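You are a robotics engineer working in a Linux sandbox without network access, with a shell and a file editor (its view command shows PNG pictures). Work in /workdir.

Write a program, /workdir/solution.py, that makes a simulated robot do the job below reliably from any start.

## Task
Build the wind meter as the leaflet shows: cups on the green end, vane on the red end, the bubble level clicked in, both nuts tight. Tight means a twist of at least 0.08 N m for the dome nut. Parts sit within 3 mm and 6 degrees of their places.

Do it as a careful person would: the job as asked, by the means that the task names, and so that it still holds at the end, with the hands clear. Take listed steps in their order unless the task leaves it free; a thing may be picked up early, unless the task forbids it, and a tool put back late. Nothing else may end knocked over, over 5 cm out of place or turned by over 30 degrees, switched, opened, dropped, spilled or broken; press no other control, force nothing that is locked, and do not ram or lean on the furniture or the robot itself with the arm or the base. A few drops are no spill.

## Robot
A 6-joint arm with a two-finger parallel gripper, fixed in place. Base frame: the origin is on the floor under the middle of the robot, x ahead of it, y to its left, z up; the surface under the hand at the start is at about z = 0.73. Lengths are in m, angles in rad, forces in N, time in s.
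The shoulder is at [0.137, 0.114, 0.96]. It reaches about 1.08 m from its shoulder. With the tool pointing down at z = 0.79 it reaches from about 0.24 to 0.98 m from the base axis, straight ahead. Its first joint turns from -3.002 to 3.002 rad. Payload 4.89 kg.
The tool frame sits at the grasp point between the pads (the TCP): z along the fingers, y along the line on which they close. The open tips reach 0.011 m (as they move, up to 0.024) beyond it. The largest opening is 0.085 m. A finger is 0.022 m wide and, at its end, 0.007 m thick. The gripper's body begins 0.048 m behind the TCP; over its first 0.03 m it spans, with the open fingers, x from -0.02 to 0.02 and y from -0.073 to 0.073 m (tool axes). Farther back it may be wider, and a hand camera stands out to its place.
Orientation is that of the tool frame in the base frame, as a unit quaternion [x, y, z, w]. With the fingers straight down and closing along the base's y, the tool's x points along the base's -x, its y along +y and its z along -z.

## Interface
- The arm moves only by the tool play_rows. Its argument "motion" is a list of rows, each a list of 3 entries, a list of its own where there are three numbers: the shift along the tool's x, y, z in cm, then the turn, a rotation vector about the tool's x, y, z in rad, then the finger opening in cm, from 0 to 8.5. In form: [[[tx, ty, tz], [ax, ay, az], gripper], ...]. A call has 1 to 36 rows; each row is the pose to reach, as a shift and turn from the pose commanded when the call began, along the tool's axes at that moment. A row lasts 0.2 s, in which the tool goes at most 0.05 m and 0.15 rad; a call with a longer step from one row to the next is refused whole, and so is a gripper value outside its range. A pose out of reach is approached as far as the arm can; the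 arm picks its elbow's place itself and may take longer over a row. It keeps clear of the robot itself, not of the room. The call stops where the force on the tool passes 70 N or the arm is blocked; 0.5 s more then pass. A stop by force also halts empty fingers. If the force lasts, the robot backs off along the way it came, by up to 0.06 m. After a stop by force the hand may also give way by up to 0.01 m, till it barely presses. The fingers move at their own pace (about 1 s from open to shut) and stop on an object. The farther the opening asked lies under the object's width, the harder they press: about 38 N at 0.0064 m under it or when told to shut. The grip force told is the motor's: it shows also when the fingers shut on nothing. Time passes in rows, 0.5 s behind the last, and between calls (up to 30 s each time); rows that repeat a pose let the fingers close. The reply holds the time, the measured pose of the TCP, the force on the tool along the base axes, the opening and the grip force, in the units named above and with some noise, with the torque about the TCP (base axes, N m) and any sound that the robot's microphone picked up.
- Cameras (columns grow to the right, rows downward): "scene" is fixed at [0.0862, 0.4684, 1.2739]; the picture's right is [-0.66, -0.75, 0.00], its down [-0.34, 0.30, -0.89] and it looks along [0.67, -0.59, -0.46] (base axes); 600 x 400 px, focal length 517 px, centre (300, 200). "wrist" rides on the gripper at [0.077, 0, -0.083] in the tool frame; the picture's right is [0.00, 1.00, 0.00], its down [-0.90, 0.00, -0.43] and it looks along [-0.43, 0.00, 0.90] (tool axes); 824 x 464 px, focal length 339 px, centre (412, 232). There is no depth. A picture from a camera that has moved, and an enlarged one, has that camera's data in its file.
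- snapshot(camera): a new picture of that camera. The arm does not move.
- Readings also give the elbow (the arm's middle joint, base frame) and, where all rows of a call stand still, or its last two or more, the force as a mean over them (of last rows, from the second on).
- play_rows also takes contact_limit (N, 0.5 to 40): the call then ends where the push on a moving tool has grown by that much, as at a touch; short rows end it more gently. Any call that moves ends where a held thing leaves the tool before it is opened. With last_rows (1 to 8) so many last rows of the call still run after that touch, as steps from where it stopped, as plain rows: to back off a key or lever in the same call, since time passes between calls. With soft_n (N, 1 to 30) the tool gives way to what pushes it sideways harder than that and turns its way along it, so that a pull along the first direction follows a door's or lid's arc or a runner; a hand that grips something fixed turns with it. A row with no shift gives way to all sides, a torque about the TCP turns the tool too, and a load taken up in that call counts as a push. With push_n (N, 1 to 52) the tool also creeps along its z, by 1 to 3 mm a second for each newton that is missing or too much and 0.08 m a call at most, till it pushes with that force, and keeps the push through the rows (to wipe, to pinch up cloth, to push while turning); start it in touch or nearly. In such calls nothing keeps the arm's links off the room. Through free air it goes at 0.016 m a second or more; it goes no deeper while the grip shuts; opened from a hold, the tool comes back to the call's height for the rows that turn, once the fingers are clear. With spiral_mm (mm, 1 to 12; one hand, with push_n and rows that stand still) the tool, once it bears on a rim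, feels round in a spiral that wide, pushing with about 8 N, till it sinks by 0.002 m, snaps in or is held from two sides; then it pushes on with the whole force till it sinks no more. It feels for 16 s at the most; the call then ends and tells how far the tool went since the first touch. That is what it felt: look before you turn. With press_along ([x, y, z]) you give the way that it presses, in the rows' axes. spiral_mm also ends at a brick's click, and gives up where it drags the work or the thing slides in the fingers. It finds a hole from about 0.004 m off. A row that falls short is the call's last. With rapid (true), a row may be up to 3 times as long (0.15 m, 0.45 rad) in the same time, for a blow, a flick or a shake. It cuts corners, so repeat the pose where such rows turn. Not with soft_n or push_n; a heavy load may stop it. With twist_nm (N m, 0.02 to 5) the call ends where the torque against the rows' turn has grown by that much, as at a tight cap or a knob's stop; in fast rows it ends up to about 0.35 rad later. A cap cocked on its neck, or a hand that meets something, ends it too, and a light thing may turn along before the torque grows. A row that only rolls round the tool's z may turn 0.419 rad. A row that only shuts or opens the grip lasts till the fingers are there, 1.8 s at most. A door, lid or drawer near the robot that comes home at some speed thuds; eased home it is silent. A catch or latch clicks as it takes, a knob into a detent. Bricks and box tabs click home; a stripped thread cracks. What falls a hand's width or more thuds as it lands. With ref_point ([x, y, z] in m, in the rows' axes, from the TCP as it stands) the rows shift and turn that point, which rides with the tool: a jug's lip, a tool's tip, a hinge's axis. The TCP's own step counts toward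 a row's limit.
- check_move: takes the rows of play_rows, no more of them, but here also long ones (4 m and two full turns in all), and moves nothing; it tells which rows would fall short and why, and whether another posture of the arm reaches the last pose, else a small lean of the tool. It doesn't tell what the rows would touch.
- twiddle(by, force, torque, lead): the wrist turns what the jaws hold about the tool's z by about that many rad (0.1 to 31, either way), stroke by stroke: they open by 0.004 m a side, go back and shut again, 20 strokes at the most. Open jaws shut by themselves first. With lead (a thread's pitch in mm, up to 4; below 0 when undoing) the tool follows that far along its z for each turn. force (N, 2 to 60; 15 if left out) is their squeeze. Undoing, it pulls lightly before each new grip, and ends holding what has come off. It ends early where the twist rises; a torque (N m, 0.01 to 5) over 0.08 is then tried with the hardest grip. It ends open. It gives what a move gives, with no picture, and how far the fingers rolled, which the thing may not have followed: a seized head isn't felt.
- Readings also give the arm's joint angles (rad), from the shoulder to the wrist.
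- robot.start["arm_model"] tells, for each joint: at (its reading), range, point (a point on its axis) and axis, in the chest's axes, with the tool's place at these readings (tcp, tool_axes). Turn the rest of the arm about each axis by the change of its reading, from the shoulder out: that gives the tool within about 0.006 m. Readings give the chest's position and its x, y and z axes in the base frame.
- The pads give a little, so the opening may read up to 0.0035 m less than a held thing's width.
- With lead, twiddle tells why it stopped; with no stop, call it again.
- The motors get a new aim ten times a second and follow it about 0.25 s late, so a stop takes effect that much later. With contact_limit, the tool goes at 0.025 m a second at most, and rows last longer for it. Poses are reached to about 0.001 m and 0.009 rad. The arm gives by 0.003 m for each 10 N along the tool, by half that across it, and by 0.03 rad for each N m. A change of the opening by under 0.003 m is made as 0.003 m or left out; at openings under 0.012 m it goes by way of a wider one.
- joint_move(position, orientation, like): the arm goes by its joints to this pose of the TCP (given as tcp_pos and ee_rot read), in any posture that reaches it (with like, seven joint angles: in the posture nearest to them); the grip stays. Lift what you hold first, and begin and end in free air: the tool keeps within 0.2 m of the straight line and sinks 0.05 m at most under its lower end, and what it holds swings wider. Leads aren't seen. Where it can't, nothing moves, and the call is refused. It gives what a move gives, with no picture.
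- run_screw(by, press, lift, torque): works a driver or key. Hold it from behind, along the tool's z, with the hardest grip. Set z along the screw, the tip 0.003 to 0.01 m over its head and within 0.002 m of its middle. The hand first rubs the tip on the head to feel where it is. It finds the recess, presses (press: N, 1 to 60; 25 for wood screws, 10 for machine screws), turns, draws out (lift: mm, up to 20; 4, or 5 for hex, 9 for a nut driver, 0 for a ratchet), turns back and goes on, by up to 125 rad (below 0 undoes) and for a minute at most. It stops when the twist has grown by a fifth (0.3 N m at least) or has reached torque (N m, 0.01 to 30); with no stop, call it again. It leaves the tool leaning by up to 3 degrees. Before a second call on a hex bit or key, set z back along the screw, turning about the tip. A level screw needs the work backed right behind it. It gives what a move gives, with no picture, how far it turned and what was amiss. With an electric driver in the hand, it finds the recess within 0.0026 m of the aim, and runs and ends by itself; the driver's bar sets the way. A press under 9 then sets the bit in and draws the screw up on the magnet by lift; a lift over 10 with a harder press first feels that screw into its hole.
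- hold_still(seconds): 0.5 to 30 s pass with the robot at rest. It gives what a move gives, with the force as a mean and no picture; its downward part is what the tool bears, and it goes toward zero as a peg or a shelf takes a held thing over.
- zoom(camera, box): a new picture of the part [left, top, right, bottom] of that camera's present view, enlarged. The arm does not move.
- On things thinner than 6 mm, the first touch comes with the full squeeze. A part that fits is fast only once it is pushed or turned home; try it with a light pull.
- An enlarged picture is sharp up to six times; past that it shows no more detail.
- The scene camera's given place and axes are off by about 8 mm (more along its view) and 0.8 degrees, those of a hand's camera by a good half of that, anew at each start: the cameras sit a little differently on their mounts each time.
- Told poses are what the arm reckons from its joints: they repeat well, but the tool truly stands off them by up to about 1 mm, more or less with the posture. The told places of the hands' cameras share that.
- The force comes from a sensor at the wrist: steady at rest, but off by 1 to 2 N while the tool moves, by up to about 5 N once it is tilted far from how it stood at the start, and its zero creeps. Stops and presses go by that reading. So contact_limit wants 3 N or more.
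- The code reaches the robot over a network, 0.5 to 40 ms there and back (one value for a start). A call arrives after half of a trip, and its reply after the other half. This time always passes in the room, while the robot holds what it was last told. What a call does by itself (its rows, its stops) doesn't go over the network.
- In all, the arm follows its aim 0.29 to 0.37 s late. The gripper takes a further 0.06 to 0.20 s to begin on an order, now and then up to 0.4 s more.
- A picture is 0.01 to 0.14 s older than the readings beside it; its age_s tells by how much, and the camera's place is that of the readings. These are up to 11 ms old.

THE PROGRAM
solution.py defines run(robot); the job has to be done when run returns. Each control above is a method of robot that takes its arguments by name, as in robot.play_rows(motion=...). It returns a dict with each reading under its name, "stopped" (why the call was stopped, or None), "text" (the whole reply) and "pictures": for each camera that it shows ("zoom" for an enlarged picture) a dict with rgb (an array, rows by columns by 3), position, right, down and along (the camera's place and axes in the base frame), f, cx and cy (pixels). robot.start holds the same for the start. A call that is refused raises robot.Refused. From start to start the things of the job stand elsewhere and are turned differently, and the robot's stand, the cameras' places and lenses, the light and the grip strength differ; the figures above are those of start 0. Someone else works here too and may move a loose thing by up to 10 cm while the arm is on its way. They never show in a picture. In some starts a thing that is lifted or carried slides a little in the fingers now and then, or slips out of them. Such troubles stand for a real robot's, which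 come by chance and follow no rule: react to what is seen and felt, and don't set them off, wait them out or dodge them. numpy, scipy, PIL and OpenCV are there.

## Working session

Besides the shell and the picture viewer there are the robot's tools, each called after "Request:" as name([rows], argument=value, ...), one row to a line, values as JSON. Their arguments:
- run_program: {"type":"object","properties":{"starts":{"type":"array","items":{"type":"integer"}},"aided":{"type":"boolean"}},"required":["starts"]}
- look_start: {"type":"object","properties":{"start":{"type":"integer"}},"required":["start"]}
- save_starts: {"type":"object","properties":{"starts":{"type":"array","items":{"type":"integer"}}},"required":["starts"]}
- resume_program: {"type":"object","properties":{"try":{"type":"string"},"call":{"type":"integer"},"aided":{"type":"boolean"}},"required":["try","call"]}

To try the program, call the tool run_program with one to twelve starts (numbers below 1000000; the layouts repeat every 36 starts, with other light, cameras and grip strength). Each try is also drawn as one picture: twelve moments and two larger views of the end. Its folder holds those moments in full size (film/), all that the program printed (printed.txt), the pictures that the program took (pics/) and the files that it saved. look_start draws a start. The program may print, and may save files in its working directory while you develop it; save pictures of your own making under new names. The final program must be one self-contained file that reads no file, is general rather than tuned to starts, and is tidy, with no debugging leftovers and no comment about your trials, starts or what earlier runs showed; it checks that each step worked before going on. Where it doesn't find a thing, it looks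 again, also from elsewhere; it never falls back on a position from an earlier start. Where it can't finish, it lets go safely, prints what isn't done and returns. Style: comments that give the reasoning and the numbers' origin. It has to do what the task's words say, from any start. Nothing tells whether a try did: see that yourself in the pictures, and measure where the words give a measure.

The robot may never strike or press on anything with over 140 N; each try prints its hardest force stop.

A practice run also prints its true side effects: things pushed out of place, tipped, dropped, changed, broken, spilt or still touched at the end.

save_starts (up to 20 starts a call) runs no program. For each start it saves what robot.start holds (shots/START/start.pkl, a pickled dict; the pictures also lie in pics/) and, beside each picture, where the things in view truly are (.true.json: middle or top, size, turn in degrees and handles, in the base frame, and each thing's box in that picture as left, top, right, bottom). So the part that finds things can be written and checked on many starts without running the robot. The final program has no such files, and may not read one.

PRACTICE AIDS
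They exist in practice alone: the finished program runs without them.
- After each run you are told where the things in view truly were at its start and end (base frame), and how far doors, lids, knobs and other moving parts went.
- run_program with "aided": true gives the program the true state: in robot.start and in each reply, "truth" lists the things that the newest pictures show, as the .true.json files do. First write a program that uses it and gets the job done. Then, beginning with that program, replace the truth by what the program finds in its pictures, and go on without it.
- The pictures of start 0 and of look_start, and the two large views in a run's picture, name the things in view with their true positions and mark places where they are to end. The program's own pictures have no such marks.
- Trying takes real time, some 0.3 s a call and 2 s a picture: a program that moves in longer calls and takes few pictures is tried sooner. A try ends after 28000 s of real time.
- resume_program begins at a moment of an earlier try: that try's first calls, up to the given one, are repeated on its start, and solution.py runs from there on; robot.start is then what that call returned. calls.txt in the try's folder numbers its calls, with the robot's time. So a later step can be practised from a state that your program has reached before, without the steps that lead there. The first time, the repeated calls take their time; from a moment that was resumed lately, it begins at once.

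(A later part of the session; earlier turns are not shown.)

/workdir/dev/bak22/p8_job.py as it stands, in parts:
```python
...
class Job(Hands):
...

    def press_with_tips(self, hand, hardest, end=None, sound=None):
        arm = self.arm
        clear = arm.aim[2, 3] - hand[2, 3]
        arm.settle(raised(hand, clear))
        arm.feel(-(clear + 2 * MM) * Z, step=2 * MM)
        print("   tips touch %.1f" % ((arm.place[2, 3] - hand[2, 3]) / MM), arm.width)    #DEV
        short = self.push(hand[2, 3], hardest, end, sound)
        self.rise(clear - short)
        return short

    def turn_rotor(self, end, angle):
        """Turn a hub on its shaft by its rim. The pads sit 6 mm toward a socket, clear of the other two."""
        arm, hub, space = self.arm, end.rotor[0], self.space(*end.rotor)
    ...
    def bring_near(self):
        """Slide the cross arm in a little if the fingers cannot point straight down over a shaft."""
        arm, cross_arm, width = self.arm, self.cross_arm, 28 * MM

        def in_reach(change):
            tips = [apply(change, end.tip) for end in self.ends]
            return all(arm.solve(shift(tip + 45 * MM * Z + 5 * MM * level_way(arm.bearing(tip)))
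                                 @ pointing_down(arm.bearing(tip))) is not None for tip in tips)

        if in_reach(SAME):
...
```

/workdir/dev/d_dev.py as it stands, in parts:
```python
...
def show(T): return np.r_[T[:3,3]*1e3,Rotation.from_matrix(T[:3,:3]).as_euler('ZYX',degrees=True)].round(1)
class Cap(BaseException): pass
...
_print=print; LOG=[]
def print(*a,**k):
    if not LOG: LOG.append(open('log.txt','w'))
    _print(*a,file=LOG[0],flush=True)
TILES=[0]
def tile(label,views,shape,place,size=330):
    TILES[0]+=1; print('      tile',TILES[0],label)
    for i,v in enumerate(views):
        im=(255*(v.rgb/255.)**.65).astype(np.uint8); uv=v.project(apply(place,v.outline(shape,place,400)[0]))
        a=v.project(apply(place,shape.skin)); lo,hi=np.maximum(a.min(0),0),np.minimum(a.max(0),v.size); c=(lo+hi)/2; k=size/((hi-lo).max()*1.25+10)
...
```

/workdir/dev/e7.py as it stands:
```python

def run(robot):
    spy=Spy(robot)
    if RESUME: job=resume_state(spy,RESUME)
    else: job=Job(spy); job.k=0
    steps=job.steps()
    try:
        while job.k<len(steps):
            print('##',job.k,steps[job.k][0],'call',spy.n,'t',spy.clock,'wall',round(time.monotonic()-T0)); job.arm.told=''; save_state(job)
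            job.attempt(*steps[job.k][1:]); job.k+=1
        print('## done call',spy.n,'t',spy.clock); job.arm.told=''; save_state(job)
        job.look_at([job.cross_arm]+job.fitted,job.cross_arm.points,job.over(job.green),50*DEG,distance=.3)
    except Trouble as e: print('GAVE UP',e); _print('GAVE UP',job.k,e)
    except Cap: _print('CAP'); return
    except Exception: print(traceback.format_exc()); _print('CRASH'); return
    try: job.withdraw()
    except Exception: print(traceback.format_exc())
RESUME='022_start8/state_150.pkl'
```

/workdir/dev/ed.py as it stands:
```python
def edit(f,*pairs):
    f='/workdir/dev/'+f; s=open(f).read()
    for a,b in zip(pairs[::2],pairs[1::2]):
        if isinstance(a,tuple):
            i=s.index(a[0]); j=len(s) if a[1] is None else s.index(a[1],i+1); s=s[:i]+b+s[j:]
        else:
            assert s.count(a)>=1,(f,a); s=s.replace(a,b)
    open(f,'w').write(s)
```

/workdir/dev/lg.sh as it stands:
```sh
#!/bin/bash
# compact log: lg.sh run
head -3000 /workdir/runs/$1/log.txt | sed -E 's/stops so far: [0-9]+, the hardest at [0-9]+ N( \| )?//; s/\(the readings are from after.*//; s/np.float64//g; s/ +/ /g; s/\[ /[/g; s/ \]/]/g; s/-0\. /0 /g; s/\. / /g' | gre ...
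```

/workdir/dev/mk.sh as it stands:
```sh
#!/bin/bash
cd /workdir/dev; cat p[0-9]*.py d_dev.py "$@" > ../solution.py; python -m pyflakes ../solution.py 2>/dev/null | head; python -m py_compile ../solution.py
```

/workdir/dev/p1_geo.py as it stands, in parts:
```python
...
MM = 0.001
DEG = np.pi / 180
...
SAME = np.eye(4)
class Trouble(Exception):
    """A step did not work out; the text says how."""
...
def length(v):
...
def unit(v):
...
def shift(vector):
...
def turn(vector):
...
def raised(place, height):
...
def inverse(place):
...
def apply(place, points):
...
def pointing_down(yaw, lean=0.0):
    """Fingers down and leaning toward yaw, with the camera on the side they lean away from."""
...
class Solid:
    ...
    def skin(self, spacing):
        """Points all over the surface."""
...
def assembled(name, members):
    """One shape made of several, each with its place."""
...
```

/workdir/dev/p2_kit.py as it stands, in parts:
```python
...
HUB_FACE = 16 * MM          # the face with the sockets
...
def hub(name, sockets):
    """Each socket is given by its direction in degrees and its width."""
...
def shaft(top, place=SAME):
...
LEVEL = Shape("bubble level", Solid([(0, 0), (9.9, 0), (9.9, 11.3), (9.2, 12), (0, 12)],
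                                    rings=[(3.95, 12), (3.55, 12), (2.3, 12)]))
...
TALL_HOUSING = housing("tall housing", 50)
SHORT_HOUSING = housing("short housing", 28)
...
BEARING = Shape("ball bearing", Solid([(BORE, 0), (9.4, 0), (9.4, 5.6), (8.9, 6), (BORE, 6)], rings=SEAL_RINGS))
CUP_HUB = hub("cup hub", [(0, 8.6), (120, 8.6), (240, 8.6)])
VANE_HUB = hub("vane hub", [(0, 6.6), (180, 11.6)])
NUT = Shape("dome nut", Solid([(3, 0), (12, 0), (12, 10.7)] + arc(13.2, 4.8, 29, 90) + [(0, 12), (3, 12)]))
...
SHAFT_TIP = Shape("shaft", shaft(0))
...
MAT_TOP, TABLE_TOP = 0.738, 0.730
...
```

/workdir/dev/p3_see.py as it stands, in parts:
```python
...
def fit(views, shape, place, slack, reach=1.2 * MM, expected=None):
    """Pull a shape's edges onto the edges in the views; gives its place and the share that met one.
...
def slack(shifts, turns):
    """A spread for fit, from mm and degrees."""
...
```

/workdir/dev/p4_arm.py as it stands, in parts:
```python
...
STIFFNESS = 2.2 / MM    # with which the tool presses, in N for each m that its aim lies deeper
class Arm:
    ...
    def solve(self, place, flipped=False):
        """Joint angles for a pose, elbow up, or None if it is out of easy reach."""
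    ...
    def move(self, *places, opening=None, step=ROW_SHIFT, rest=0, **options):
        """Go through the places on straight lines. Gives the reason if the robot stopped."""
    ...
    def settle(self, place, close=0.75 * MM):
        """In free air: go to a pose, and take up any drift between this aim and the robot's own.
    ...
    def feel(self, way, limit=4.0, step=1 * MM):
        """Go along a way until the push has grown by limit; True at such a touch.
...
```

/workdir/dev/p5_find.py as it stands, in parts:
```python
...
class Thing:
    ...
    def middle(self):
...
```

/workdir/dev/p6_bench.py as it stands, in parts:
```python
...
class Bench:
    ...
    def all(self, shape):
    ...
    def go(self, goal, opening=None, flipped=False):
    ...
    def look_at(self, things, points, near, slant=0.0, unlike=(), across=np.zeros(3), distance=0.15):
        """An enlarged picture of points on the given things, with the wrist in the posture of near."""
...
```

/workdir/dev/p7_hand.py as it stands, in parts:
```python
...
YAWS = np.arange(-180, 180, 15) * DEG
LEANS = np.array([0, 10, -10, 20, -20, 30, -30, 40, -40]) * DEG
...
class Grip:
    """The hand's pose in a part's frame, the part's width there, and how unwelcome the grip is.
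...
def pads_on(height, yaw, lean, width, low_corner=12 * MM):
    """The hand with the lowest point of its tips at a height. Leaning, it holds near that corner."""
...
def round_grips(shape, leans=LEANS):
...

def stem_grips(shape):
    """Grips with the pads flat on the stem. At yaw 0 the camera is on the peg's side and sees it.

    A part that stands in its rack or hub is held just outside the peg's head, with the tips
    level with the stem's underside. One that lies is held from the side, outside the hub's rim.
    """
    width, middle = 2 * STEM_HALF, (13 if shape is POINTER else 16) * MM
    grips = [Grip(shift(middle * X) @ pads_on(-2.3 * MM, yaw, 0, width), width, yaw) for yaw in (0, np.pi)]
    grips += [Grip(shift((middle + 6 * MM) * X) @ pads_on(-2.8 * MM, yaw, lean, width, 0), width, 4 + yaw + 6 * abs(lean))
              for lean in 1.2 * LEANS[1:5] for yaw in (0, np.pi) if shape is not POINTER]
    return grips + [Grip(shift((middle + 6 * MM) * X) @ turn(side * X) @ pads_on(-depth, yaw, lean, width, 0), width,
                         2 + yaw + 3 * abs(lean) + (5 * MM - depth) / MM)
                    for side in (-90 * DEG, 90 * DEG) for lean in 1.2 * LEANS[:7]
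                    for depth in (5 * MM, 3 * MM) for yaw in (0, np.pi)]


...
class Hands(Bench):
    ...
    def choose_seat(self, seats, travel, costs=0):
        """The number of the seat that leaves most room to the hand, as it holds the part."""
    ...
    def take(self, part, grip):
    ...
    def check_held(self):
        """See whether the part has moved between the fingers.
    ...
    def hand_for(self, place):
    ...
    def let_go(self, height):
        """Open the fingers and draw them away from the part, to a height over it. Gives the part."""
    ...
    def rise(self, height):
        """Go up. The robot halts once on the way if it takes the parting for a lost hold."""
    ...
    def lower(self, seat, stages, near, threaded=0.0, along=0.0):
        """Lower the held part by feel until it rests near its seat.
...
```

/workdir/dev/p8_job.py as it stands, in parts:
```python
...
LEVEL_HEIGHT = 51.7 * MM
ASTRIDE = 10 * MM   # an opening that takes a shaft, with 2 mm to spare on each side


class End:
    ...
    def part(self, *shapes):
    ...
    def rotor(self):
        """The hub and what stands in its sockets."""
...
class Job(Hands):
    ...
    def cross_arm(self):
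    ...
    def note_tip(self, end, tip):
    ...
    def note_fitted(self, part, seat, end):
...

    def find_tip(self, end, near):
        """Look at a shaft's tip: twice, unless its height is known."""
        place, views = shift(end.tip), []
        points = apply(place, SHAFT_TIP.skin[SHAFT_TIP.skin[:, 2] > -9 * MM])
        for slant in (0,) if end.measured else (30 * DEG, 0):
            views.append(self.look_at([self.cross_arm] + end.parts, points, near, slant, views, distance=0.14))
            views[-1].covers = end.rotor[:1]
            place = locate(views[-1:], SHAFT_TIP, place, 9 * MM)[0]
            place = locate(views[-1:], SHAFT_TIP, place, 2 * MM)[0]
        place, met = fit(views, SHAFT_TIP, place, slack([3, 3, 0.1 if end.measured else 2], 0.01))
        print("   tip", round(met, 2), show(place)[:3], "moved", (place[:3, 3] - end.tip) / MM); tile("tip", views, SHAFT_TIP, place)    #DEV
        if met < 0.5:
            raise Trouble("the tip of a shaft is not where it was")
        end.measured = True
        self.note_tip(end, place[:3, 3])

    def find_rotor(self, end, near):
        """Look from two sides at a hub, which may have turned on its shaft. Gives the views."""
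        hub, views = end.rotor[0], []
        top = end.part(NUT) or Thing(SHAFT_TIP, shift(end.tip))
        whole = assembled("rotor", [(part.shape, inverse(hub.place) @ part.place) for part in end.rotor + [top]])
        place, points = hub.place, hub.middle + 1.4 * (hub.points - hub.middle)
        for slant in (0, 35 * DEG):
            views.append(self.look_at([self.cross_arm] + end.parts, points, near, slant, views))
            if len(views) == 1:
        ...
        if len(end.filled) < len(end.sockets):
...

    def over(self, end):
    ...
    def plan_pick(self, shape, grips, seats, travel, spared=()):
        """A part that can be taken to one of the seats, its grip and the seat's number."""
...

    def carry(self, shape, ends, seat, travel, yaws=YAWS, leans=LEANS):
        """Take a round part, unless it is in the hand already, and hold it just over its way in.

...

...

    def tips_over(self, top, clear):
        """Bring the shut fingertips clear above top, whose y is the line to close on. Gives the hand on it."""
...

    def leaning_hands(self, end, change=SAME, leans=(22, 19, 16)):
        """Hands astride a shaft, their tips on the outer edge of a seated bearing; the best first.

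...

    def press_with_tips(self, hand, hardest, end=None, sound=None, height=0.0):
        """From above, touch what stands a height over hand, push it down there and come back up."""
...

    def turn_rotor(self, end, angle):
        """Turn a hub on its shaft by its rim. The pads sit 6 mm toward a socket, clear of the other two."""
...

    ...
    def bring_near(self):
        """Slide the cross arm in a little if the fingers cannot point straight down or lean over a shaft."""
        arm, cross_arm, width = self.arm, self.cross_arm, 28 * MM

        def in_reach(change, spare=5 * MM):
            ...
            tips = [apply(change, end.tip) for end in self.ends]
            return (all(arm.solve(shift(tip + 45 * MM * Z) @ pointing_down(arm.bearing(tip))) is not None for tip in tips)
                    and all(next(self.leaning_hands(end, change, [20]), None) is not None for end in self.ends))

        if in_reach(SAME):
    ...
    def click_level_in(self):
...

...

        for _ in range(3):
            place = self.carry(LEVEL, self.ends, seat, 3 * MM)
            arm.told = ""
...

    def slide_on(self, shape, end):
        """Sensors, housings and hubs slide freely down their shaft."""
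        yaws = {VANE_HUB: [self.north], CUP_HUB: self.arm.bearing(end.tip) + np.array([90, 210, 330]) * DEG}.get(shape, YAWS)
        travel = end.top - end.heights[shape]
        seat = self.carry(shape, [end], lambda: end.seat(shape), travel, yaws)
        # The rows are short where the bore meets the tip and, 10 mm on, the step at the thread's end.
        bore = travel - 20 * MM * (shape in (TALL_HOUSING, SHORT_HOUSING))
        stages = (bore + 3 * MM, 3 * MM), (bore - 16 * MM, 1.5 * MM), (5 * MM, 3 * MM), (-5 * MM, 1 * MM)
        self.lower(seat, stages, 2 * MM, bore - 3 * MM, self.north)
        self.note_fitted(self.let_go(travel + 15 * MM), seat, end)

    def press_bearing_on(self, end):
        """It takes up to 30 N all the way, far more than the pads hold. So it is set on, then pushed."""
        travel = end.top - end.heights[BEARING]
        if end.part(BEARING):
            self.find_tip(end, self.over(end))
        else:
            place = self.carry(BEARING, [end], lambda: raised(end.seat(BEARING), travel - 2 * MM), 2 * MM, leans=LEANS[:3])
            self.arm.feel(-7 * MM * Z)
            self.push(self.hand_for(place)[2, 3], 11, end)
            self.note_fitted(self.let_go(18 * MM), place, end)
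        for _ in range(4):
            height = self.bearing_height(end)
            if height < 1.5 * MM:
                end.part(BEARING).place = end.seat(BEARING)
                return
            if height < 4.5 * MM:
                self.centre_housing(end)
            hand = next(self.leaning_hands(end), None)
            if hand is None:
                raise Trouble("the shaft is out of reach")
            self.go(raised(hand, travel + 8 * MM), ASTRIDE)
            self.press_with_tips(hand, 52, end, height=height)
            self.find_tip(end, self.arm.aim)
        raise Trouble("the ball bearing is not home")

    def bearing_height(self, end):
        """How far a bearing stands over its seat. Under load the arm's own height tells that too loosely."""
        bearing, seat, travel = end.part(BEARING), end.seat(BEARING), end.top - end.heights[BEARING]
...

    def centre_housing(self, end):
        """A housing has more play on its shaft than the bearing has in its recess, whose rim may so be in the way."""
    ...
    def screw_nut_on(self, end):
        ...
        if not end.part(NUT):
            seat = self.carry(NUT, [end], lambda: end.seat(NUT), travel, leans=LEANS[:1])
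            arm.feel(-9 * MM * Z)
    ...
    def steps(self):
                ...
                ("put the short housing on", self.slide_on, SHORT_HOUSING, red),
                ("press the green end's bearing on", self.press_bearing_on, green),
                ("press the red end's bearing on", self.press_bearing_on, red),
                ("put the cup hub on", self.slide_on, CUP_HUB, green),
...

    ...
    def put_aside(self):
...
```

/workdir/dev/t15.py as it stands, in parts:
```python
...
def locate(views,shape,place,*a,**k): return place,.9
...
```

View /workdir/runs/023_start8/film.png

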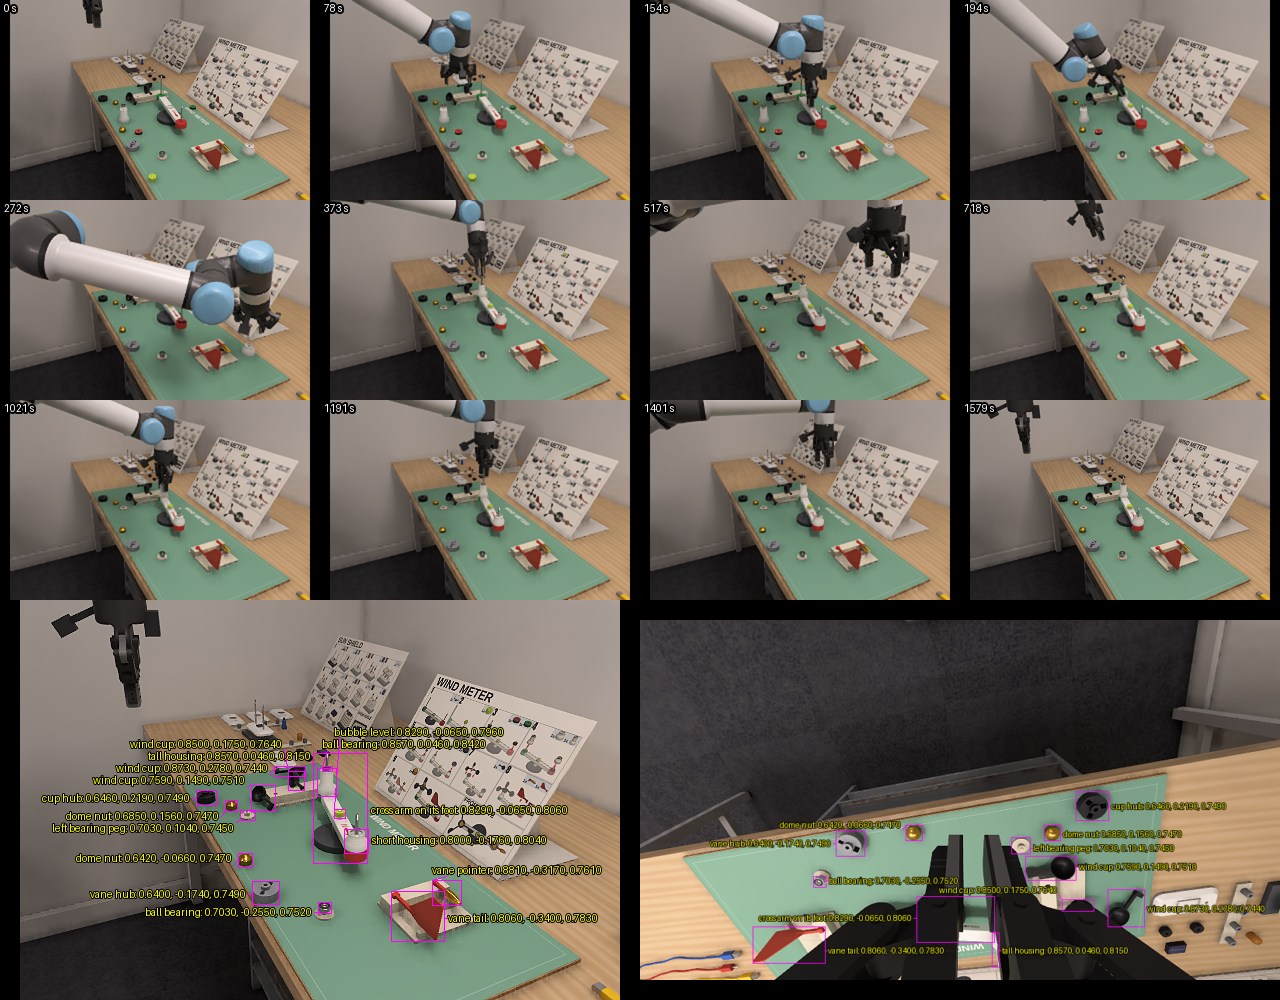

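```bash
cd /workdir/dev; mkdir -p bak23; cp p*_*.py bak23/; cat ed.py; cat > /tmp/edit1.py <<'EOF'
import sys; sys.path.insert(0,'/workdir/dev')
from ed import edit
edit('p8_job.py',
'''ASTRIDE = 10 * MM   # an opening that takes a shaft, with 2 mm to spare on each side
''','',
('    def find_tip(self, end, near):','    def find_rotor(self, end, near):'),
'''    def find_tip(self, end, near):
        """Look at a shaft's tip, and a bearing that sits on it: twice, unless its height is known."""
        place, views = shift(end.tip), []
        shape = assembled("tip", [(SHAFT_TIP, SAME)] + [(BEARING, inverse(place) @ part.place) for part in end.parts
                                                         if part.shape is BEARING and part.middle[2] > end.tip[2] - 12 * MM])
        points = apply(place, shape.skin[shape.skin[:, 2] > -9 * MM])
        for slant in (0,) if end.measured else (30 * DEG, 0):
            views.append(self.look_at([self.cross_arm] + end.parts, points, near, slant, views, distance=0.14))
            views[-1].covers = end.rotor[:1]
            place = locate(views[-1:], shape, place, 9 * MM)[0]
            place = locate(views[-1:], shape, place, 2 * MM)[0]
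        place, met = fit(views, shape, place, slack([3, 3, 0.1 if end.measured else 2], 0.01))
        print("   tip", round(met, 2), show(place)[:3], "moved", (place[:3, 3] - end.tip) / MM); tile("tip", views, shape, place)    #DEV
        if met < 0.5:
            raise Trouble("the tip of a shaft is not where it was")
        end.measured = True
        self.note_tip(end, place[:3, 3])

''',
('    def carry(self, shape, ends','    def tips_over('),
'''    def carry(self, shape, grips, ends, seat, travel, yaws=YAWS):
        """Take a round part, unless it is in the hand already, and hold it just over its way in.

        seat is a function, as the cross arm is looked at on the way. Gives the place aimed at.
        """
        if self.held and self.held.shape is not shape:
            self.put_aside()
        if not self.held:
            self.take(*self.plan_pick(shape, grips, [(seat() @ turn(yaw * Z), 0) for yaw in yaws], travel)[:2])
        turned = turn(yaws[self.choose_seat([seat() @ turn(yaw * Z) for yaw in yaws], travel)] * Z)
        for end in ends:
            self.find_tip(end, self.hand_for(raised(seat() @ turned, travel + 20 * MM)))
        place = seat() @ turned
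        self.go(self.hand_for(raised(place, travel + 15 * MM)))
        self.check_held()
        self.arm.settle(self.hand_for(raised(place, travel + 3 * MM)))
        return place

    def slide_down(self, shape, grips, end, seat, yaws=YAWS):
        """Carry a part to a shaft that it slides on freely, and lower it to its seat. Gives that."""
        travel = max(end.tip[2] - seat()[2, 3], 0)
        place = self.carry(shape, grips, [end], seat, travel, yaws)
        # The rows are short where the bore meets the tip and, 10 mm on, the step at the thread's end.
        bore = travel - 20 * MM * (shape in (TALL_HOUSING, SHORT_HOUSING))
        stages = (bore + 3 * MM, 3 * MM), (max(bore - 16 * MM, 5 * MM), 1.5 * MM), (5 * MM, 3 * MM), (-5 * MM, 1 * MM)
        self.lower(place, stages, 2 * MM, bore - 3 * MM, self.north)
        return place

    def push(self, height, hardest, end=None, sound=None):
        """Push down toward a height, 2.5 mm or about 5 N at a time. Gives how far short the tool stayed.

        A thing that slid is home, or caught, once it stands 16 N more. The cross arm starts to
        tip at 8 N on an end, 65 mm outside its foot; aiming inward holds it up by its shaft.
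        """
        arm = self.arm
        arm.move(rest=2)
        start, zero, force, inward, sliding = arm.aim, arm.force, 0.0, np.zeros(3), np.inf
        sag, depth, step = start[2, 3] - arm.place[2, 3], 0.0, 2.5 * MM
        for _ in range(40):
            before, depth = arm.place[2, 3], depth + step
            if end:
                lever = 65 * MM / (before - MAT_TOP - 20 * MM)
                inward = unit((self.cross_arm.middle - end.tip) * (1, 1, 0)) * max(force - 4, 0) * lever
            stopped = arm.move(shift(inward / STIFFNESS - depth * Z) @ start, step=5 * MM, rest=2)
            force, short, gone = arm.force[2] - zero[2], arm.place[2, 3] - height, before - arm.place[2, 3]
            print("      push %.1f" % (short / MM), arm.force, (arm.place[:2, 3] - start[:2, 3]) / MM, arm.width)    #DEV
            slides = gone > 0.7 * step and force > 8
            step, sliding = 5 * MM if slides and short > 11 * MM else 2.5 * MM, force if slides else sliding
            if stopped or force > min(hardest, sliding + 16) or short < -3 * MM or (sound and sound in arm.told):
                break
        arm.move(shift((arm.place[2, 3] + sag - start[2, 3] + 0.5 * MM) * Z) @ start, step=5 * MM, rest=2)
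        for _ in range(4):
            # The foot may have slid meanwhile: follow the shaft until it no longer pulls sideways.
            pull = (arm.force - zero) * (1, 1, 0)
            print("      eased %.1f" % ((arm.place[2, 3] - height) / MM), arm.force, (arm.place[:2, 3] - start[:2, 3]) / MM, arm.width)    #DEV
            if length(pull) < 2:
                break
            arm.move(shift(pull / (1.4 * STIFFNESS)) @ arm.aim, rest=2)
        return short

''',
('    def leaning_hands(','    def turn_rotor('),
'''    def press_with_tips(self, hand, hardest, end=None, sound=None):
        """From above, touch what stands at hand, push on it and come back up."""
        arm = self.arm
        clear = arm.aim[2, 3] - hand[2, 3]
        arm.settle(raised(hand, clear))
        arm.feel(-(clear + 2 * MM) * Z, step=2 * MM)
        print("   tips touch %.1f" % ((arm.place[2, 3] - hand[2, 3]) / MM), arm.width)    #DEV
        short = self.push(hand[2, 3], hardest, end, sound)
        self.rise(clear - short)
        return short

''',
'''cannot point straight down or lean over a shaft."""''','''cannot point straight down over a shaft."""''',
'''            return (all(arm.solve(shift(tip + 45 * MM * Z) @ pointing_down(arm.bearing(tip))) is not None for tip in tips)
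                    and all(next(self.leaning_hands(end, change, [20]), None) is not None for end in self.ends))
''','''            return all(arm.solve(shift(tip + 63 * MM * Z) @ pointing_down(arm.bearing(tip))) is not None for tip in tips)
''',
'self.carry(LEVEL, self.ends, seat, 3 * MM)','self.carry(LEVEL, round_grips(LEVEL), self.ends, seat, 3 * MM)',
('    def slide_on(self, shape, end):','    def bearing_height('),
'''    def slide_on(self, shape, end):
        """Sensors, housings and hubs slide freely down their shaft."""
        yaws = {VANE_HUB: [self.north], CUP_HUB: self.arm.bearing(end.tip) + np.array([90, 210, 330]) * DEG}.get(shape, YAWS)
        seat = self.slide_down(shape, round_grips(shape), end, lambda: end.seat(shape), yaws)
        self.note_fitted(self.let_go(end.top - end.heights[shape] + 15 * MM), seat, end)

    def press_bearing_on(self, end, drift):
        """It takes up to 30 N all the way: more than the pads hold, and a fingertip would cock it.

        So it is only started on the tip, and then driven home with the other end's hub.
        """
        arm, travel = self.arm, end.top - end.heights[BEARING]
        if end.part(BEARING):
            self.find_tip(end, self.over(end))
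        else:
            place = self.carry(BEARING, round_grips(BEARING, LEANS[:3]), [end], lambda: raised(end.seat(BEARING), travel - MM), MM)
            arm.feel(-7 * MM * Z)
            self.push(self.hand_for(place)[2, 3], 11, end)
            self.note_fitted(self.let_go(18 * MM), place, end)
        bearing = end.part(BEARING)
        for tries in range(5):
            height = self.bearing_height(end)
            if height < 1.5 * MM:
                bearing.place = end.seat(BEARING)
                return
            if height < 4.5 * MM and tries % 2:
                self.put_aside()
                self.centre_housing(end)
            place = self.slide_down(drift, BOSS_GRIPS, end, lambda: raised(end.seat(BEARING), height + 6 * MM))
            self.push(self.hand_for(place)[2, 3] - height, 48, end)
            bearing.place = shift(apply(arm.place @ self.held.place, -6 * MM * Z))
            end.tip = np.r_[bearing.place[:2, 3], end.tip[2]]
            if arm.feel((end.tip[2] + 4 * MM - bearing.place[2, 3]) * Z, 7, 4 * MM):
                print("   CAUGHT", arm.force)    #DEV
            self.find_tip(end, arm.aim)
        raise Trouble("the ball bearing is not home")

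''',
'self.carry(NUT, [end], lambda: end.seat(NUT), travel, leans=LEANS[:1])','self.carry(NUT, round_grips(NUT, LEANS[:1]), [end], lambda: end.seat(NUT), travel)',
'self.press_bearing_on, green)','self.press_bearing_on, green, VANE_HUB)',
'self.press_bearing_on, red)','self.press_bearing_on, red, CUP_HUB)',
)
edit('p7_hand.py',
'''def stem_grips(shape):''','''# A hub held by its 15 mm boss, with the tips just over its face, cannot slip under a push.
BOSS_GRIPS = [Grip(pads_on(HUB_FACE + 0.6 * MM, yaw, 0, 15 * MM), 15 * MM, 0) for yaw in YAWS]


def stem_grips(shape):''')
EOF
python /tmp/edit1.py; ./mk.sh e7.py
```

```text
def edit(f,*pairs):
    f='/workdir/dev/'+f; s=open(f).read()
    for a,b in zip(pairs[::2],pairs[1::2]):
        if isinstance(a,tuple):
            i=s.index(a[0]); j=len(s) if a[1] is None else s.index(a[1],i+1); s=s[:i]+b+s[j:]
        else:
            assert s.count(a)>=1,(f,a); s=s.replace(a,b)
    open(f,'w').write(s)
```

```bash
cd /workdir/dev; python - <<'EOF'
s=open('d_dev.py').read()
s=s.replace("""    _print(*a,file=LOG[0],flush=True)
""","""    _print(*a,file=LOG[0],flush=True)
    if str(a[0]).startswith('Trouble'):
        TROUBLES[0]+=1
        if TROUBLES[0]>=MAXTROUBLE: raise Cap()
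TROUBLES=[0]; MAXTROUBLE=99
""")
open('d_dev.py','w').write(s)
s=open('e7.py').read()
s=s.replace("while job.k<len(steps):","while job.k<min(len(steps),LAST):").replace("RESUME='","LAST=11; MAXTROUBLE=1\nRESUME='")
open('e7.py','w').write(s)
EOF
./mk.sh e7.py; tail -3 e7.py; timeout 500 python t15.py 8 2>&1 | tail -8
```

```text
    except Exception: print(traceback.format_exc())
LAST=11; MAXTROUBLE=1
RESUME='022_start8/state_150.pkl'
== 8 [0, 29, 96]
!! slow plug the third cup in 25
   turned 55.96821671473388 0.042 [0 0 0] None []
== calls 573 pics 156 t 748 cpu 65
```

Request:
resume_program(try="022_start8", call=150)

```text
start 8: the program ran to its end; ended at 599 s after 204 calls; force stops 0; side effects: none; picture: runs/024_start8/film.png
truly, at the start (base frame, m): cross arm on its foot middle [0.835, -0.056, 0.806], turned -99.0 degrees; speed sensor middle [0.967, -0.015, 0.742], turned 33.0 degrees; tall housing middle [0.671, 0.004, 0.763], turned 28.0 degrees; ball bearing middle [0.703, 0.105, 0.752], turned -90.0 degrees; cup hub middle [0.646, 0.219, 0.749], turned -26.0 degrees; wind cup middle [0.874, 0.279, 0.744], turned -40.0 degrees; wind cup middle [0.85, 0.176, 0.764], turned 90.0 degrees; wind cup middle [0.76, 0.15, 0.752], turned 100.0 degrees; direction sensor middle [0.689, -0.099, 0.742], turned -100.0 degrees; short housing middle [0.956, -0.348, 0.752], turned 55.0 degrees; ball bearing middle [0.703, -0.255, 0.752], turned -90.0 degrees; vane hub middle [0.64, -0.174, 0.749], turned -133.0 degrees; vane tail middle [0.806, -0.34, 0.783], turned -90.0 degrees; vane pointer middle [0.881, -0.317, 0.761], turned -90.0 degrees; dome nut middle [0.685, 0.157, 0.747], turned -120.0 degrees; dome nut middle [0.642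, -0.065, 0.747], turned 158.0 degrees
truly, at the end (base frame, m): cross arm on its foot middle [0.832, -0.057, 0.806], turned -100.0 degrees; tall housing middle [0.852, 0.057, 0.815], turned 42.0 degrees; cup hub middle [0.852, 0.057, 0.854], turned -30.0 degrees; wind cup middle [0.874, 0.279, 0.744], turned -40.0 degrees; wind cup middle [0.85, 0.176, 0.764], turned 90.0 degrees; wind cup middle [0.76, 0.15, 0.751], turned 101.0 degrees; short housing middle [0.812, -0.169, 0.804], turned 69.0 degrees; vane hub middle [0.812, -0.17, 0.832], turned -100.0 degrees; vane tail middle [0.806, -0.34, 0.783], turned -90.0 degrees; vane pointer middle [0.881, -0.317, 0.761], turned -90.0 degrees; dome nut middle [0.685, 0.157, 0.747], turned -120.0 degrees; dome nut middle [0.642, -0.065, 0.747], turned 158.0 degrees; bubble level middle [0.832, -0.057, 0.796], turned 38.0 degrees; left bearing peg middle [0.703, 0.105, 0.745], turned -90.0 degrees; green kit board middle [0.798, -0.075, 0.734], turned -90.0 degrees; right bearing peg middle [0.703, -0.255, 0.745], turned -90.0 degrees
```

```bash
cd /workdir/dev; ./lg.sh 024_start8 170 | head -170
```

```text
resumed ((0.000342423152560855), '/workdir/runs/022_start8/state_150.pkl')
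## 7 press the green end's bearing on call 150 t 0 wall 0
 seen ball bearing 0.9 [703.9 106.6 748.5 0.1 0 0.] moved [-0.5 0.8 -0.5 0 0 0.]
 grip 9.5 [0 0 24.2 180 0 180.] 8
 took 18.8 [0.43 -0.58 0.3] [-0.1 0.1 -0.6 -0.2 -0.1 0.]
 gripped 0.9 [0 0.3 0 0 0 0.]
 tip 0.93 [853.8 59.4 873.5] moved [-0.35 0.14 0.03]
 in hand 0.96 [0 0 0 0 -0.1 -0.] 0.96 [0 0 0 0 -0.3 -0.] 18.8
 [166 play_rows] stopped in row 7: CONTACT
 push 0.4 [-1.04 0.67 4.3] [-0.11 0.14] 0.0188
 push 0.2 [-1.77 1.19 9.18] [-0.01 0.34] 0.0188
 push -0.7 [-2.07 3.15 12.76] [0.29 0.24] 0.0188
 eased -0.4 [0.01 0.56 1.66] [0.39 -0.06] 0.0188
 bearing 0.89 [0.1 -0.3 36.5 0 0 0.]
 seen vane hub 0.67 [641.4 -172.8 737.1 -132.5 0 0.] moved [0.1 0.1 -0.8 0.1 0 0.]
 grip 9.5 [0 0 40.9 -75 0 180.] 1
 took 14.5 [-0.71 0.11 2.75] [0.3 -0.2 -0.1 0.2 -0.1 -0.]
 gripped 0.53 [-0.3 0 -0.1 2.4 0 0.]
 tip 0.94 [854.3 59.4 873.5] moved [0.55 -0.02 -0.03]
 in hand 0.62 [0 0 0 0 -0.2 0.] 0.66 [0 0 -0.3 0 -2 0.] 14.5
 [191 play_rows] stopped in row 8: CONTACT
 lowered [0.3 -0.1 -1 -0.2 0.3 0.2] [-0.4 -0.1 1.1]
 push 35.5 [-1.23 0.23 4.26] [-0.36 -0.47] 0.0145
 push 35.3 [-1.68 0.54 9.37] [-0.36 -0.27] 0.0145
 push 35.1 [-2.83 2.97 13.47] [0.04 -0.47] 0.0145
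 push 35.0 [-2.26 4.81 18.01] [0.14 -0.37] 0.0145
 push 34.7 [-0.41 6.41 21.62] [0.04 -0.57] 0.0145
 push 33.5 [-0.16 7.58 23.47] [0.64 -0.47] 0.0145
 push 31.0 [0.14 8.82 23.51] [0.94 -0.57] 0.0145
 push 28.5 [0.25 10.77 26.61] [1.24 -0.07] 0.0145
 push 28.1 [0.72 12.68 30.47] [1.24 0.23] 0.0145
 push 27.8 [0.16 14.93 34.09] [1.64 0.43] 0.0145
 push 27.1 [1.1 16.87 37.43] [1.54 0.93] 0.0145
 push 26.5 [0.76 19.41 40.77] [1.94 1.23] 0.0145
 eased 29.9 [-0.01 -0.98 6.14] [0.84 -1.17] 0.0145
 tip 0.93 [855.2 57.7 873.5] moved [-0.27 -0.53 -0.]
 bearing 0.91 [0 0.3 31.3 0 0 0.]
 tip 0.9 [855.1 57.7 873.5] moved [-0.11 -0.01 0.06]
 in hand 0.63 [0 0.1 0.1 0 0 -0.] 0.63 [-0.1 0.1 0.2 0 0 -0.] 14.5
 [218 play_rows] stopped in row 8: CONTACT
 lowered [-0.4 -0.1 -0.3 -0.1 -0.1 -0.3] [0.2 0.3 0.6]
 push 30.9 [-0.81 0.18 3.81] [0.27 0.44] 0.0145
 push 30.7 [-1.28 0.75 8.97] [0.47 0.74] 0.0145
 push 30.6 [-0.79 2.28 12.64] [0.47 0.74] 0.0145
 push 30.3 [0.09 4.31 17.03] [0.27 0.54] 0.0145
 push 30.0 [0.59 6.22 21.03] [0.27 0.44] 0.0145
 push 29.2 [0.52 7.98 23.42] [0.77 0.04] 0.0139
 push 27.7 [0.87 9.25 25.85] [0.87 0.04] 0.0139
 push 25.4 [0.52 9.51 26.34] [0.97 0.24] 0.0139
 push 20.2 [1.18 10 25.86] [0.97 -0.36] 0.0139
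 push 16.0 [1.32 10.21 26.8] [1.07 0.14] 0.0139
 push 11.0 [1.61 11.6 26.93] [1.07 -0.86] 0.0139
 push 5.6 [2.64 11.49 26.91] [1.07 -0.66] 0.0139
 push 3.6 [2.45 12.12 26.8] [1.17 -0.66] 0.0139
 push 1.1 [1.59 12.08 27.09] [1.07 -0.96] 0.0139
 push -0.7 [0.95 11.79 27.89] [1.17 -0.66] 0.0139
 push -1.0 [0.8 12.35 31.49] [1.37 -0.46] 0.0139
 push -1.2 [1.18 14.38 36.61] [1.47 -0.26] 0.0139
 push -1.0 [-0.02 17.63 41.34] [1.47 -0.96] 0.0139
 push -1.2 [-0.43 19.76 45.87] [1.67 -0.86] 0.0139
 eased -0.5 [3.64 -0.02 1.8] [0.77 -0.46] 0.0139
 eased -0.2 [-0.2 -0.91 2.42] [1.17 -0.06] 0.0139
 tip 0.99 [856.1 57.1 873.5] moved [-0.07 -0.29 0.01]
 bearing 0.78 [-0.2 -0.2 0.5 0 0 0.]
## 8 press the red end's bearing on call 245 t 437.4 wall 283
 in hand 0.6 [0 -0.1 0 0 0 0.] 0.7 [-0.1 -0.1 0 0 0.4 0.] 13.9
 [249 play_rows] stopped in row 14: CONTACT
 seen ball bearing 0.93 [704.6 -253.9 748.4 0.1 0 0.] moved [-0.1 0 -0.6 0 0 0.]
 grip 9.5 [0 0 24.2 150 0 -180.] 9
 took 18.8 [0.01 0.29 0.12] [-0.4 -0.7 0 -0.2 0.2 0.2]
 gripped 0.9 [-0.4 -0.5 0 0 0 -0.]
 tip 0.95 [812.9 -169 851.5] moved [-5.75 -1.03 0.04]
 in hand 0.95 [0 0 0 0 -0.1 -0.] 0.95 [0 0 -0.1 0 -0.7 -0.] 18.8
 [269 play_rows] stopped in row 7: CONTACT
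 push -0.1 [-0.75 0.5 4.83] [0.75 -0.61] 0.0188
 push -0.6 [-0.54 0.26 9.71] [0.65 -0.51] 0.0188
 push -1.0 [-0.35 -1.54 12.96] [0.65 -0.41] 0.0188
 eased -0.8 [0.24 0.09 1.63] [0.75 -0.41] 0.0188
 bearing 0.92 [0.2 0 36 0 0 0.]
 seen cup hub 0.79 [646.6 220.3 737.8 -26.3 0 -0.] moved [0 -0.2 -0.2 0.1 0 -0.]
 grip 9.5 [0 0 40.9 -150 0 180.] 5
 took 14.5 [0.37 1.04 0.36] [-1.4 0 -0.6 0.3 0.3 0.1]
 gripped 0.59 [0 0.1 -0.2 0 0 0.]
 tip 0.97 [813.4 -169.3 851.5] moved [0.54 -0.35 -0.01]
 in hand 0.63 [0 0 0.1 0 -0.1 -0.] 0.69 [-0.1 0 0.2 0 -0.3 -0.] 14.5
 [295 play_rows] stopped in row 8: CONTACT
 lowered [-0.3 -0.2 -0.6 -0.1 0 -0.3] [1.4 0.5 1.4]
 push 35.5 [0.29 1.05 4.25] [-0.23 0.23] 0.0145
 push 35.4 [-0.32 1.12 9.3] [0.07 0.03] 0.0145
 push 34.8 [-0.02 -0.82 12.98] [0.67 -0.17] 0.0145
 push 34.1 [-0.44 -2.38 14.89] [0.47 -0.07] 0.0139
 push 32.4 [-1.87 -3.65 16.75] [0.77 -0.67] 0.0139
 push 30.2 [-1.89 -4.21 18.16] [0.77 0.03] 0.0139
 push 25.3 [-1.05 -3.97 18.27] [0.57 0.33] 0.0139
 push 20.6 [-1.94 -4.77 19.61] [0.77 0.03] 0.0139
 push 15.3 [-1.56 -5.15 19.29] [0.87 0.33] 0.0139
 push 10.5 [-1.78 -4.78 19.17] [0.87 0.53] 0.0139
 push 7.5 [-2.2 -4.61 19.11] [1.17 0.23] 0.0139
 push 5.5 [-2.18 -5.32 19.11] [1.37 0.63] 0.0139
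 push 2.8 [-0.65 -5.3 18.62] [1.37 0.93] 0.0139
 push 0.9 [-1.38 -5.78 18.93] [0.97 0.13] 0.0139
 push -1.6 [-2.31 -5.84 20.1] [1.07 0.13] 0.0139
 push -1.9 [-1.27 -7.57 23.66] [0.77 -0.07] 0.0139
 push -1.9 [-3.59 -9.84 28.06] [0.97 0.13] 0.0139
 push -2.1 [-5.43 -12.04 32.87] [1.37 0.03] 0.0139
 push -2.1 [-5.66 -14.47 36.86] [1.57 0.23] 0.0139
 eased -1.0 [2.48 2.06 2.92] [0.87 0.93] 0.0139
 tip 0.98 [813.5 -168.8 851.5] moved [-0.93 -0.53 0.02]
 bearing 0.78 [0 0.2 0.6 0 0 -0.]
## 9 put the cup hub on call 321 t 544.5 wall 500
 tip 0.89 [852.6 57.9 873.5] moved [-3.43 0.82 0.01]
 in hand 0.53 [0 0 -0.7 0 0 0.] 0.66 [0 0 -1 0 -1.8 0.] 13.9
 [329 play_rows] stopped in row 10: CONTACT
 lowered [0.4 0.4 -0.4 -0.1 0.2 -0.2] [0.6 0.3 1.2]
## 10 put the vane hub on call 331 t 560.7 wall 518
 seen vane hub 0.66 [656.8 -166.4 737.7 -141.4 -0.2 -0.2] moved [0.5 -0.2 0.7 -6.7 0 0.]
 grip 9.6 [0 0 25.2 -105 0 180.] 0
 took 41.9 [-0.22 -0.24 0.73] [1.1 -1 -0.9 0 0.1 0.4]
 gripped 0.63 [0.8 -0.8 0 -0.1 0 -0.]
 tip 0.97 [813.4 -168.7 851.5] moved [-0.19 0.17 0.02]
 in hand 0.62 [0 0 0 0 0.1 -0.] 0.62 [0 0 0 0 0.3 -0.] 41.9
 [349 play_rows] stopped in row 8: CONTACT
 lowered [-0.1 -0.6 0.5 -0.1 0.4 -0.3] [0.6 0.8 1.]
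## done call 351 t 593.4
```

```bash
cd /workdir/dev; cat > /tmp/edit2.py <<'EOF'
import sys; sys.path.insert(0,'/workdir/dev')
from ed import edit
edit('p8_job.py',
('            place = self.slide_down(drift, BOSS_GRIPS','    def bearing_height('),
'''            self.slide_down(drift, BOSS_GRIPS, end, lambda: raised(end.seat(BEARING), height + 6 * MM))
            self.drive(end, (6 + tries) * DEG)
            bearing.place = shift(apply(arm.place @ self.held.place, -6 * MM * Z))
            end.tip = np.r_[bearing.place[:2, 3], end.tip[2]]
            if arm.feel((end.tip[2] + 6 * MM - bearing.place[2, 3]) * Z, 7, 4 * MM):
                print("   CAUGHT", arm.force)    #DEV
            self.find_tip(end, arm.aim)
        raise Trouble("the ball bearing is not home")

    def drive(self, end, lean):
        """Push a bearing down with the hub that rests on it.

        Until the shaft has entered the hub, only friction of about 0.3 passes the inward force
        on, and a tight bearing needs 0.4. So the hub first leans, as the bearing's play allows,
        and goes in strokes too short to tip the cross arm far.
        """
        arm, leaning, before = self.arm, 0.0, np.inf
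        axis = unit(np.cross(self.cross_arm.middle - end.tip, Z))
        for _ in range(5):
            face = apply(arm.place, self.held.place[:3, 3])
            threaded = face[2] < end.tip[2] - 3 * MM
            if not threaded and face[2] > before - 1 * MM:
                return
            for angle in lean * np.array([0] if threaded else [1, 0.7, 0.4, 0]):
                hand = shift(face) @ turn((angle - leaning) * axis) @ shift(-face) @ arm.aim
                if arm.solve(hand) is not None:
                    break
            arm.move(hand)
            print("   stroke", threaded, np.degrees(angle), (face - end.tip) / MM)    #DEV
            leaning, before = angle, face[2]
            self.push(arm.place[2, 3] - (face[2] - end.seat(CUP_HUB if end is self.green else VANE_HUB)[2, 3] if threaded else 2 * MM), 48, end)
            if threaded:
                return

''',
'''            print("      push %.1f" % (short / MM), arm.force, (arm.place[:2, 3] - start[:2, 3]) / MM, arm.width)    #DEV''',
'''            print("      push %.1f" % (short / MM), arm.force, (arm.place[:2, 3] - start[:2, 3]) / MM, arm.width, re.findall("ft_torque: (.*)", arm.told)[-1:])    #DEV''',
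'''            self.push(arm.place[2, 3] - (face[2] - end.seat(CUP_HUB if end is self.green else VANE_HUB)[2, 3] if threaded else 2 * MM), 48, end)
''','''            stroke = face[2] - 6 * MM - end.seat(BEARING)[2, 3] if threaded else 2 * MM
            self.push(arm.place[2, 3] - stroke, 48, end)
''')
EOF
python /tmp/edit2.py; sed -i 's/^LAST=.*/LAST=20; MAXTROUBLE=5/' e7.py; ./mk.sh e7.py
```

```text
(no output)
```

Request:
resume_program(try="022_start8", call=150)

```text
start 8: the program ran to its end; ended at 1134 s after 388 calls; force stops 0; side effects: none; picture: runs/025_start8/film.png
truly, at the start (base frame, m): cross arm on its foot middle [0.835, -0.056, 0.806], turned -99.0 degrees; speed sensor middle [0.967, -0.015, 0.742], turned 33.0 degrees; tall housing middle [0.671, 0.004, 0.763], turned 28.0 degrees; ball bearing middle [0.703, 0.105, 0.752], turned -90.0 degrees; cup hub middle [0.646, 0.219, 0.749], turned -26.0 degrees; wind cup middle [0.874, 0.279, 0.744], turned -40.0 degrees; wind cup middle [0.85, 0.176, 0.764], turned 90.0 degrees; wind cup middle [0.76, 0.15, 0.752], turned 100.0 degrees; direction sensor middle [0.689, -0.099, 0.742], turned -100.0 degrees; short housing middle [0.956, -0.348, 0.752], turned 55.0 degrees; ball bearing middle [0.703, -0.255, 0.752], turned -90.0 degrees; vane hub middle [0.64, -0.174, 0.749], turned -133.0 degrees; vane tail middle [0.806, -0.34, 0.783], turned -90.0 degrees; vane pointer middle [0.881, -0.317, 0.761], turned -90.0 degrees; dome nut middle [0.685, 0.157, 0.747], turned -120.0 degrees; dome nut middle [0.642, -0.065, 0.747], turned 158.0 degrees
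truly, at the end (base frame, m): cross arm on its foot middle [0.834, -0.056, 0.806], turned -98.0 degrees; tall housing middle [0.851, 0.058, 0.815], turned 43.0 degrees; cup hub middle [0.851, 0.058, 0.854], turned -27.0 degrees; wind cup middle [0.855, 0.108, 0.859], turned 93.0 degrees; wind cup middle [0.892, 0.03, 0.86], turned -27.0 degrees; wind cup middle [0.768, 0.173, 0.753], turned 154.0 degrees; short housing middle [0.816, -0.169, 0.804], turned 70.0 degrees; vane hub middle [0.817, -0.17, 0.832], turned -99.0 degrees; vane tail middle [0.806, -0.339, 0.783], turned -90.0 degrees; vane pointer middle [0.881, -0.316, 0.761], turned -90.0 degrees; dome nut middle [0.685, 0.157, 0.747], turned -120.0 degrees; dome nut middle [0.642, -0.065, 0.747], turned 158.0 degrees; bubble level middle [0.834, -0.056, 0.796], turned 40.0 degrees; left bearing peg middle [0.703, 0.105, 0.745], turned -90.0 degrees; cup holder middle [0.843, 0.164, 0.75], turned 90.0 degrees; green kit board middle [0.798, -0.075, 0.734], turned -90.0 degrees
CAP
```

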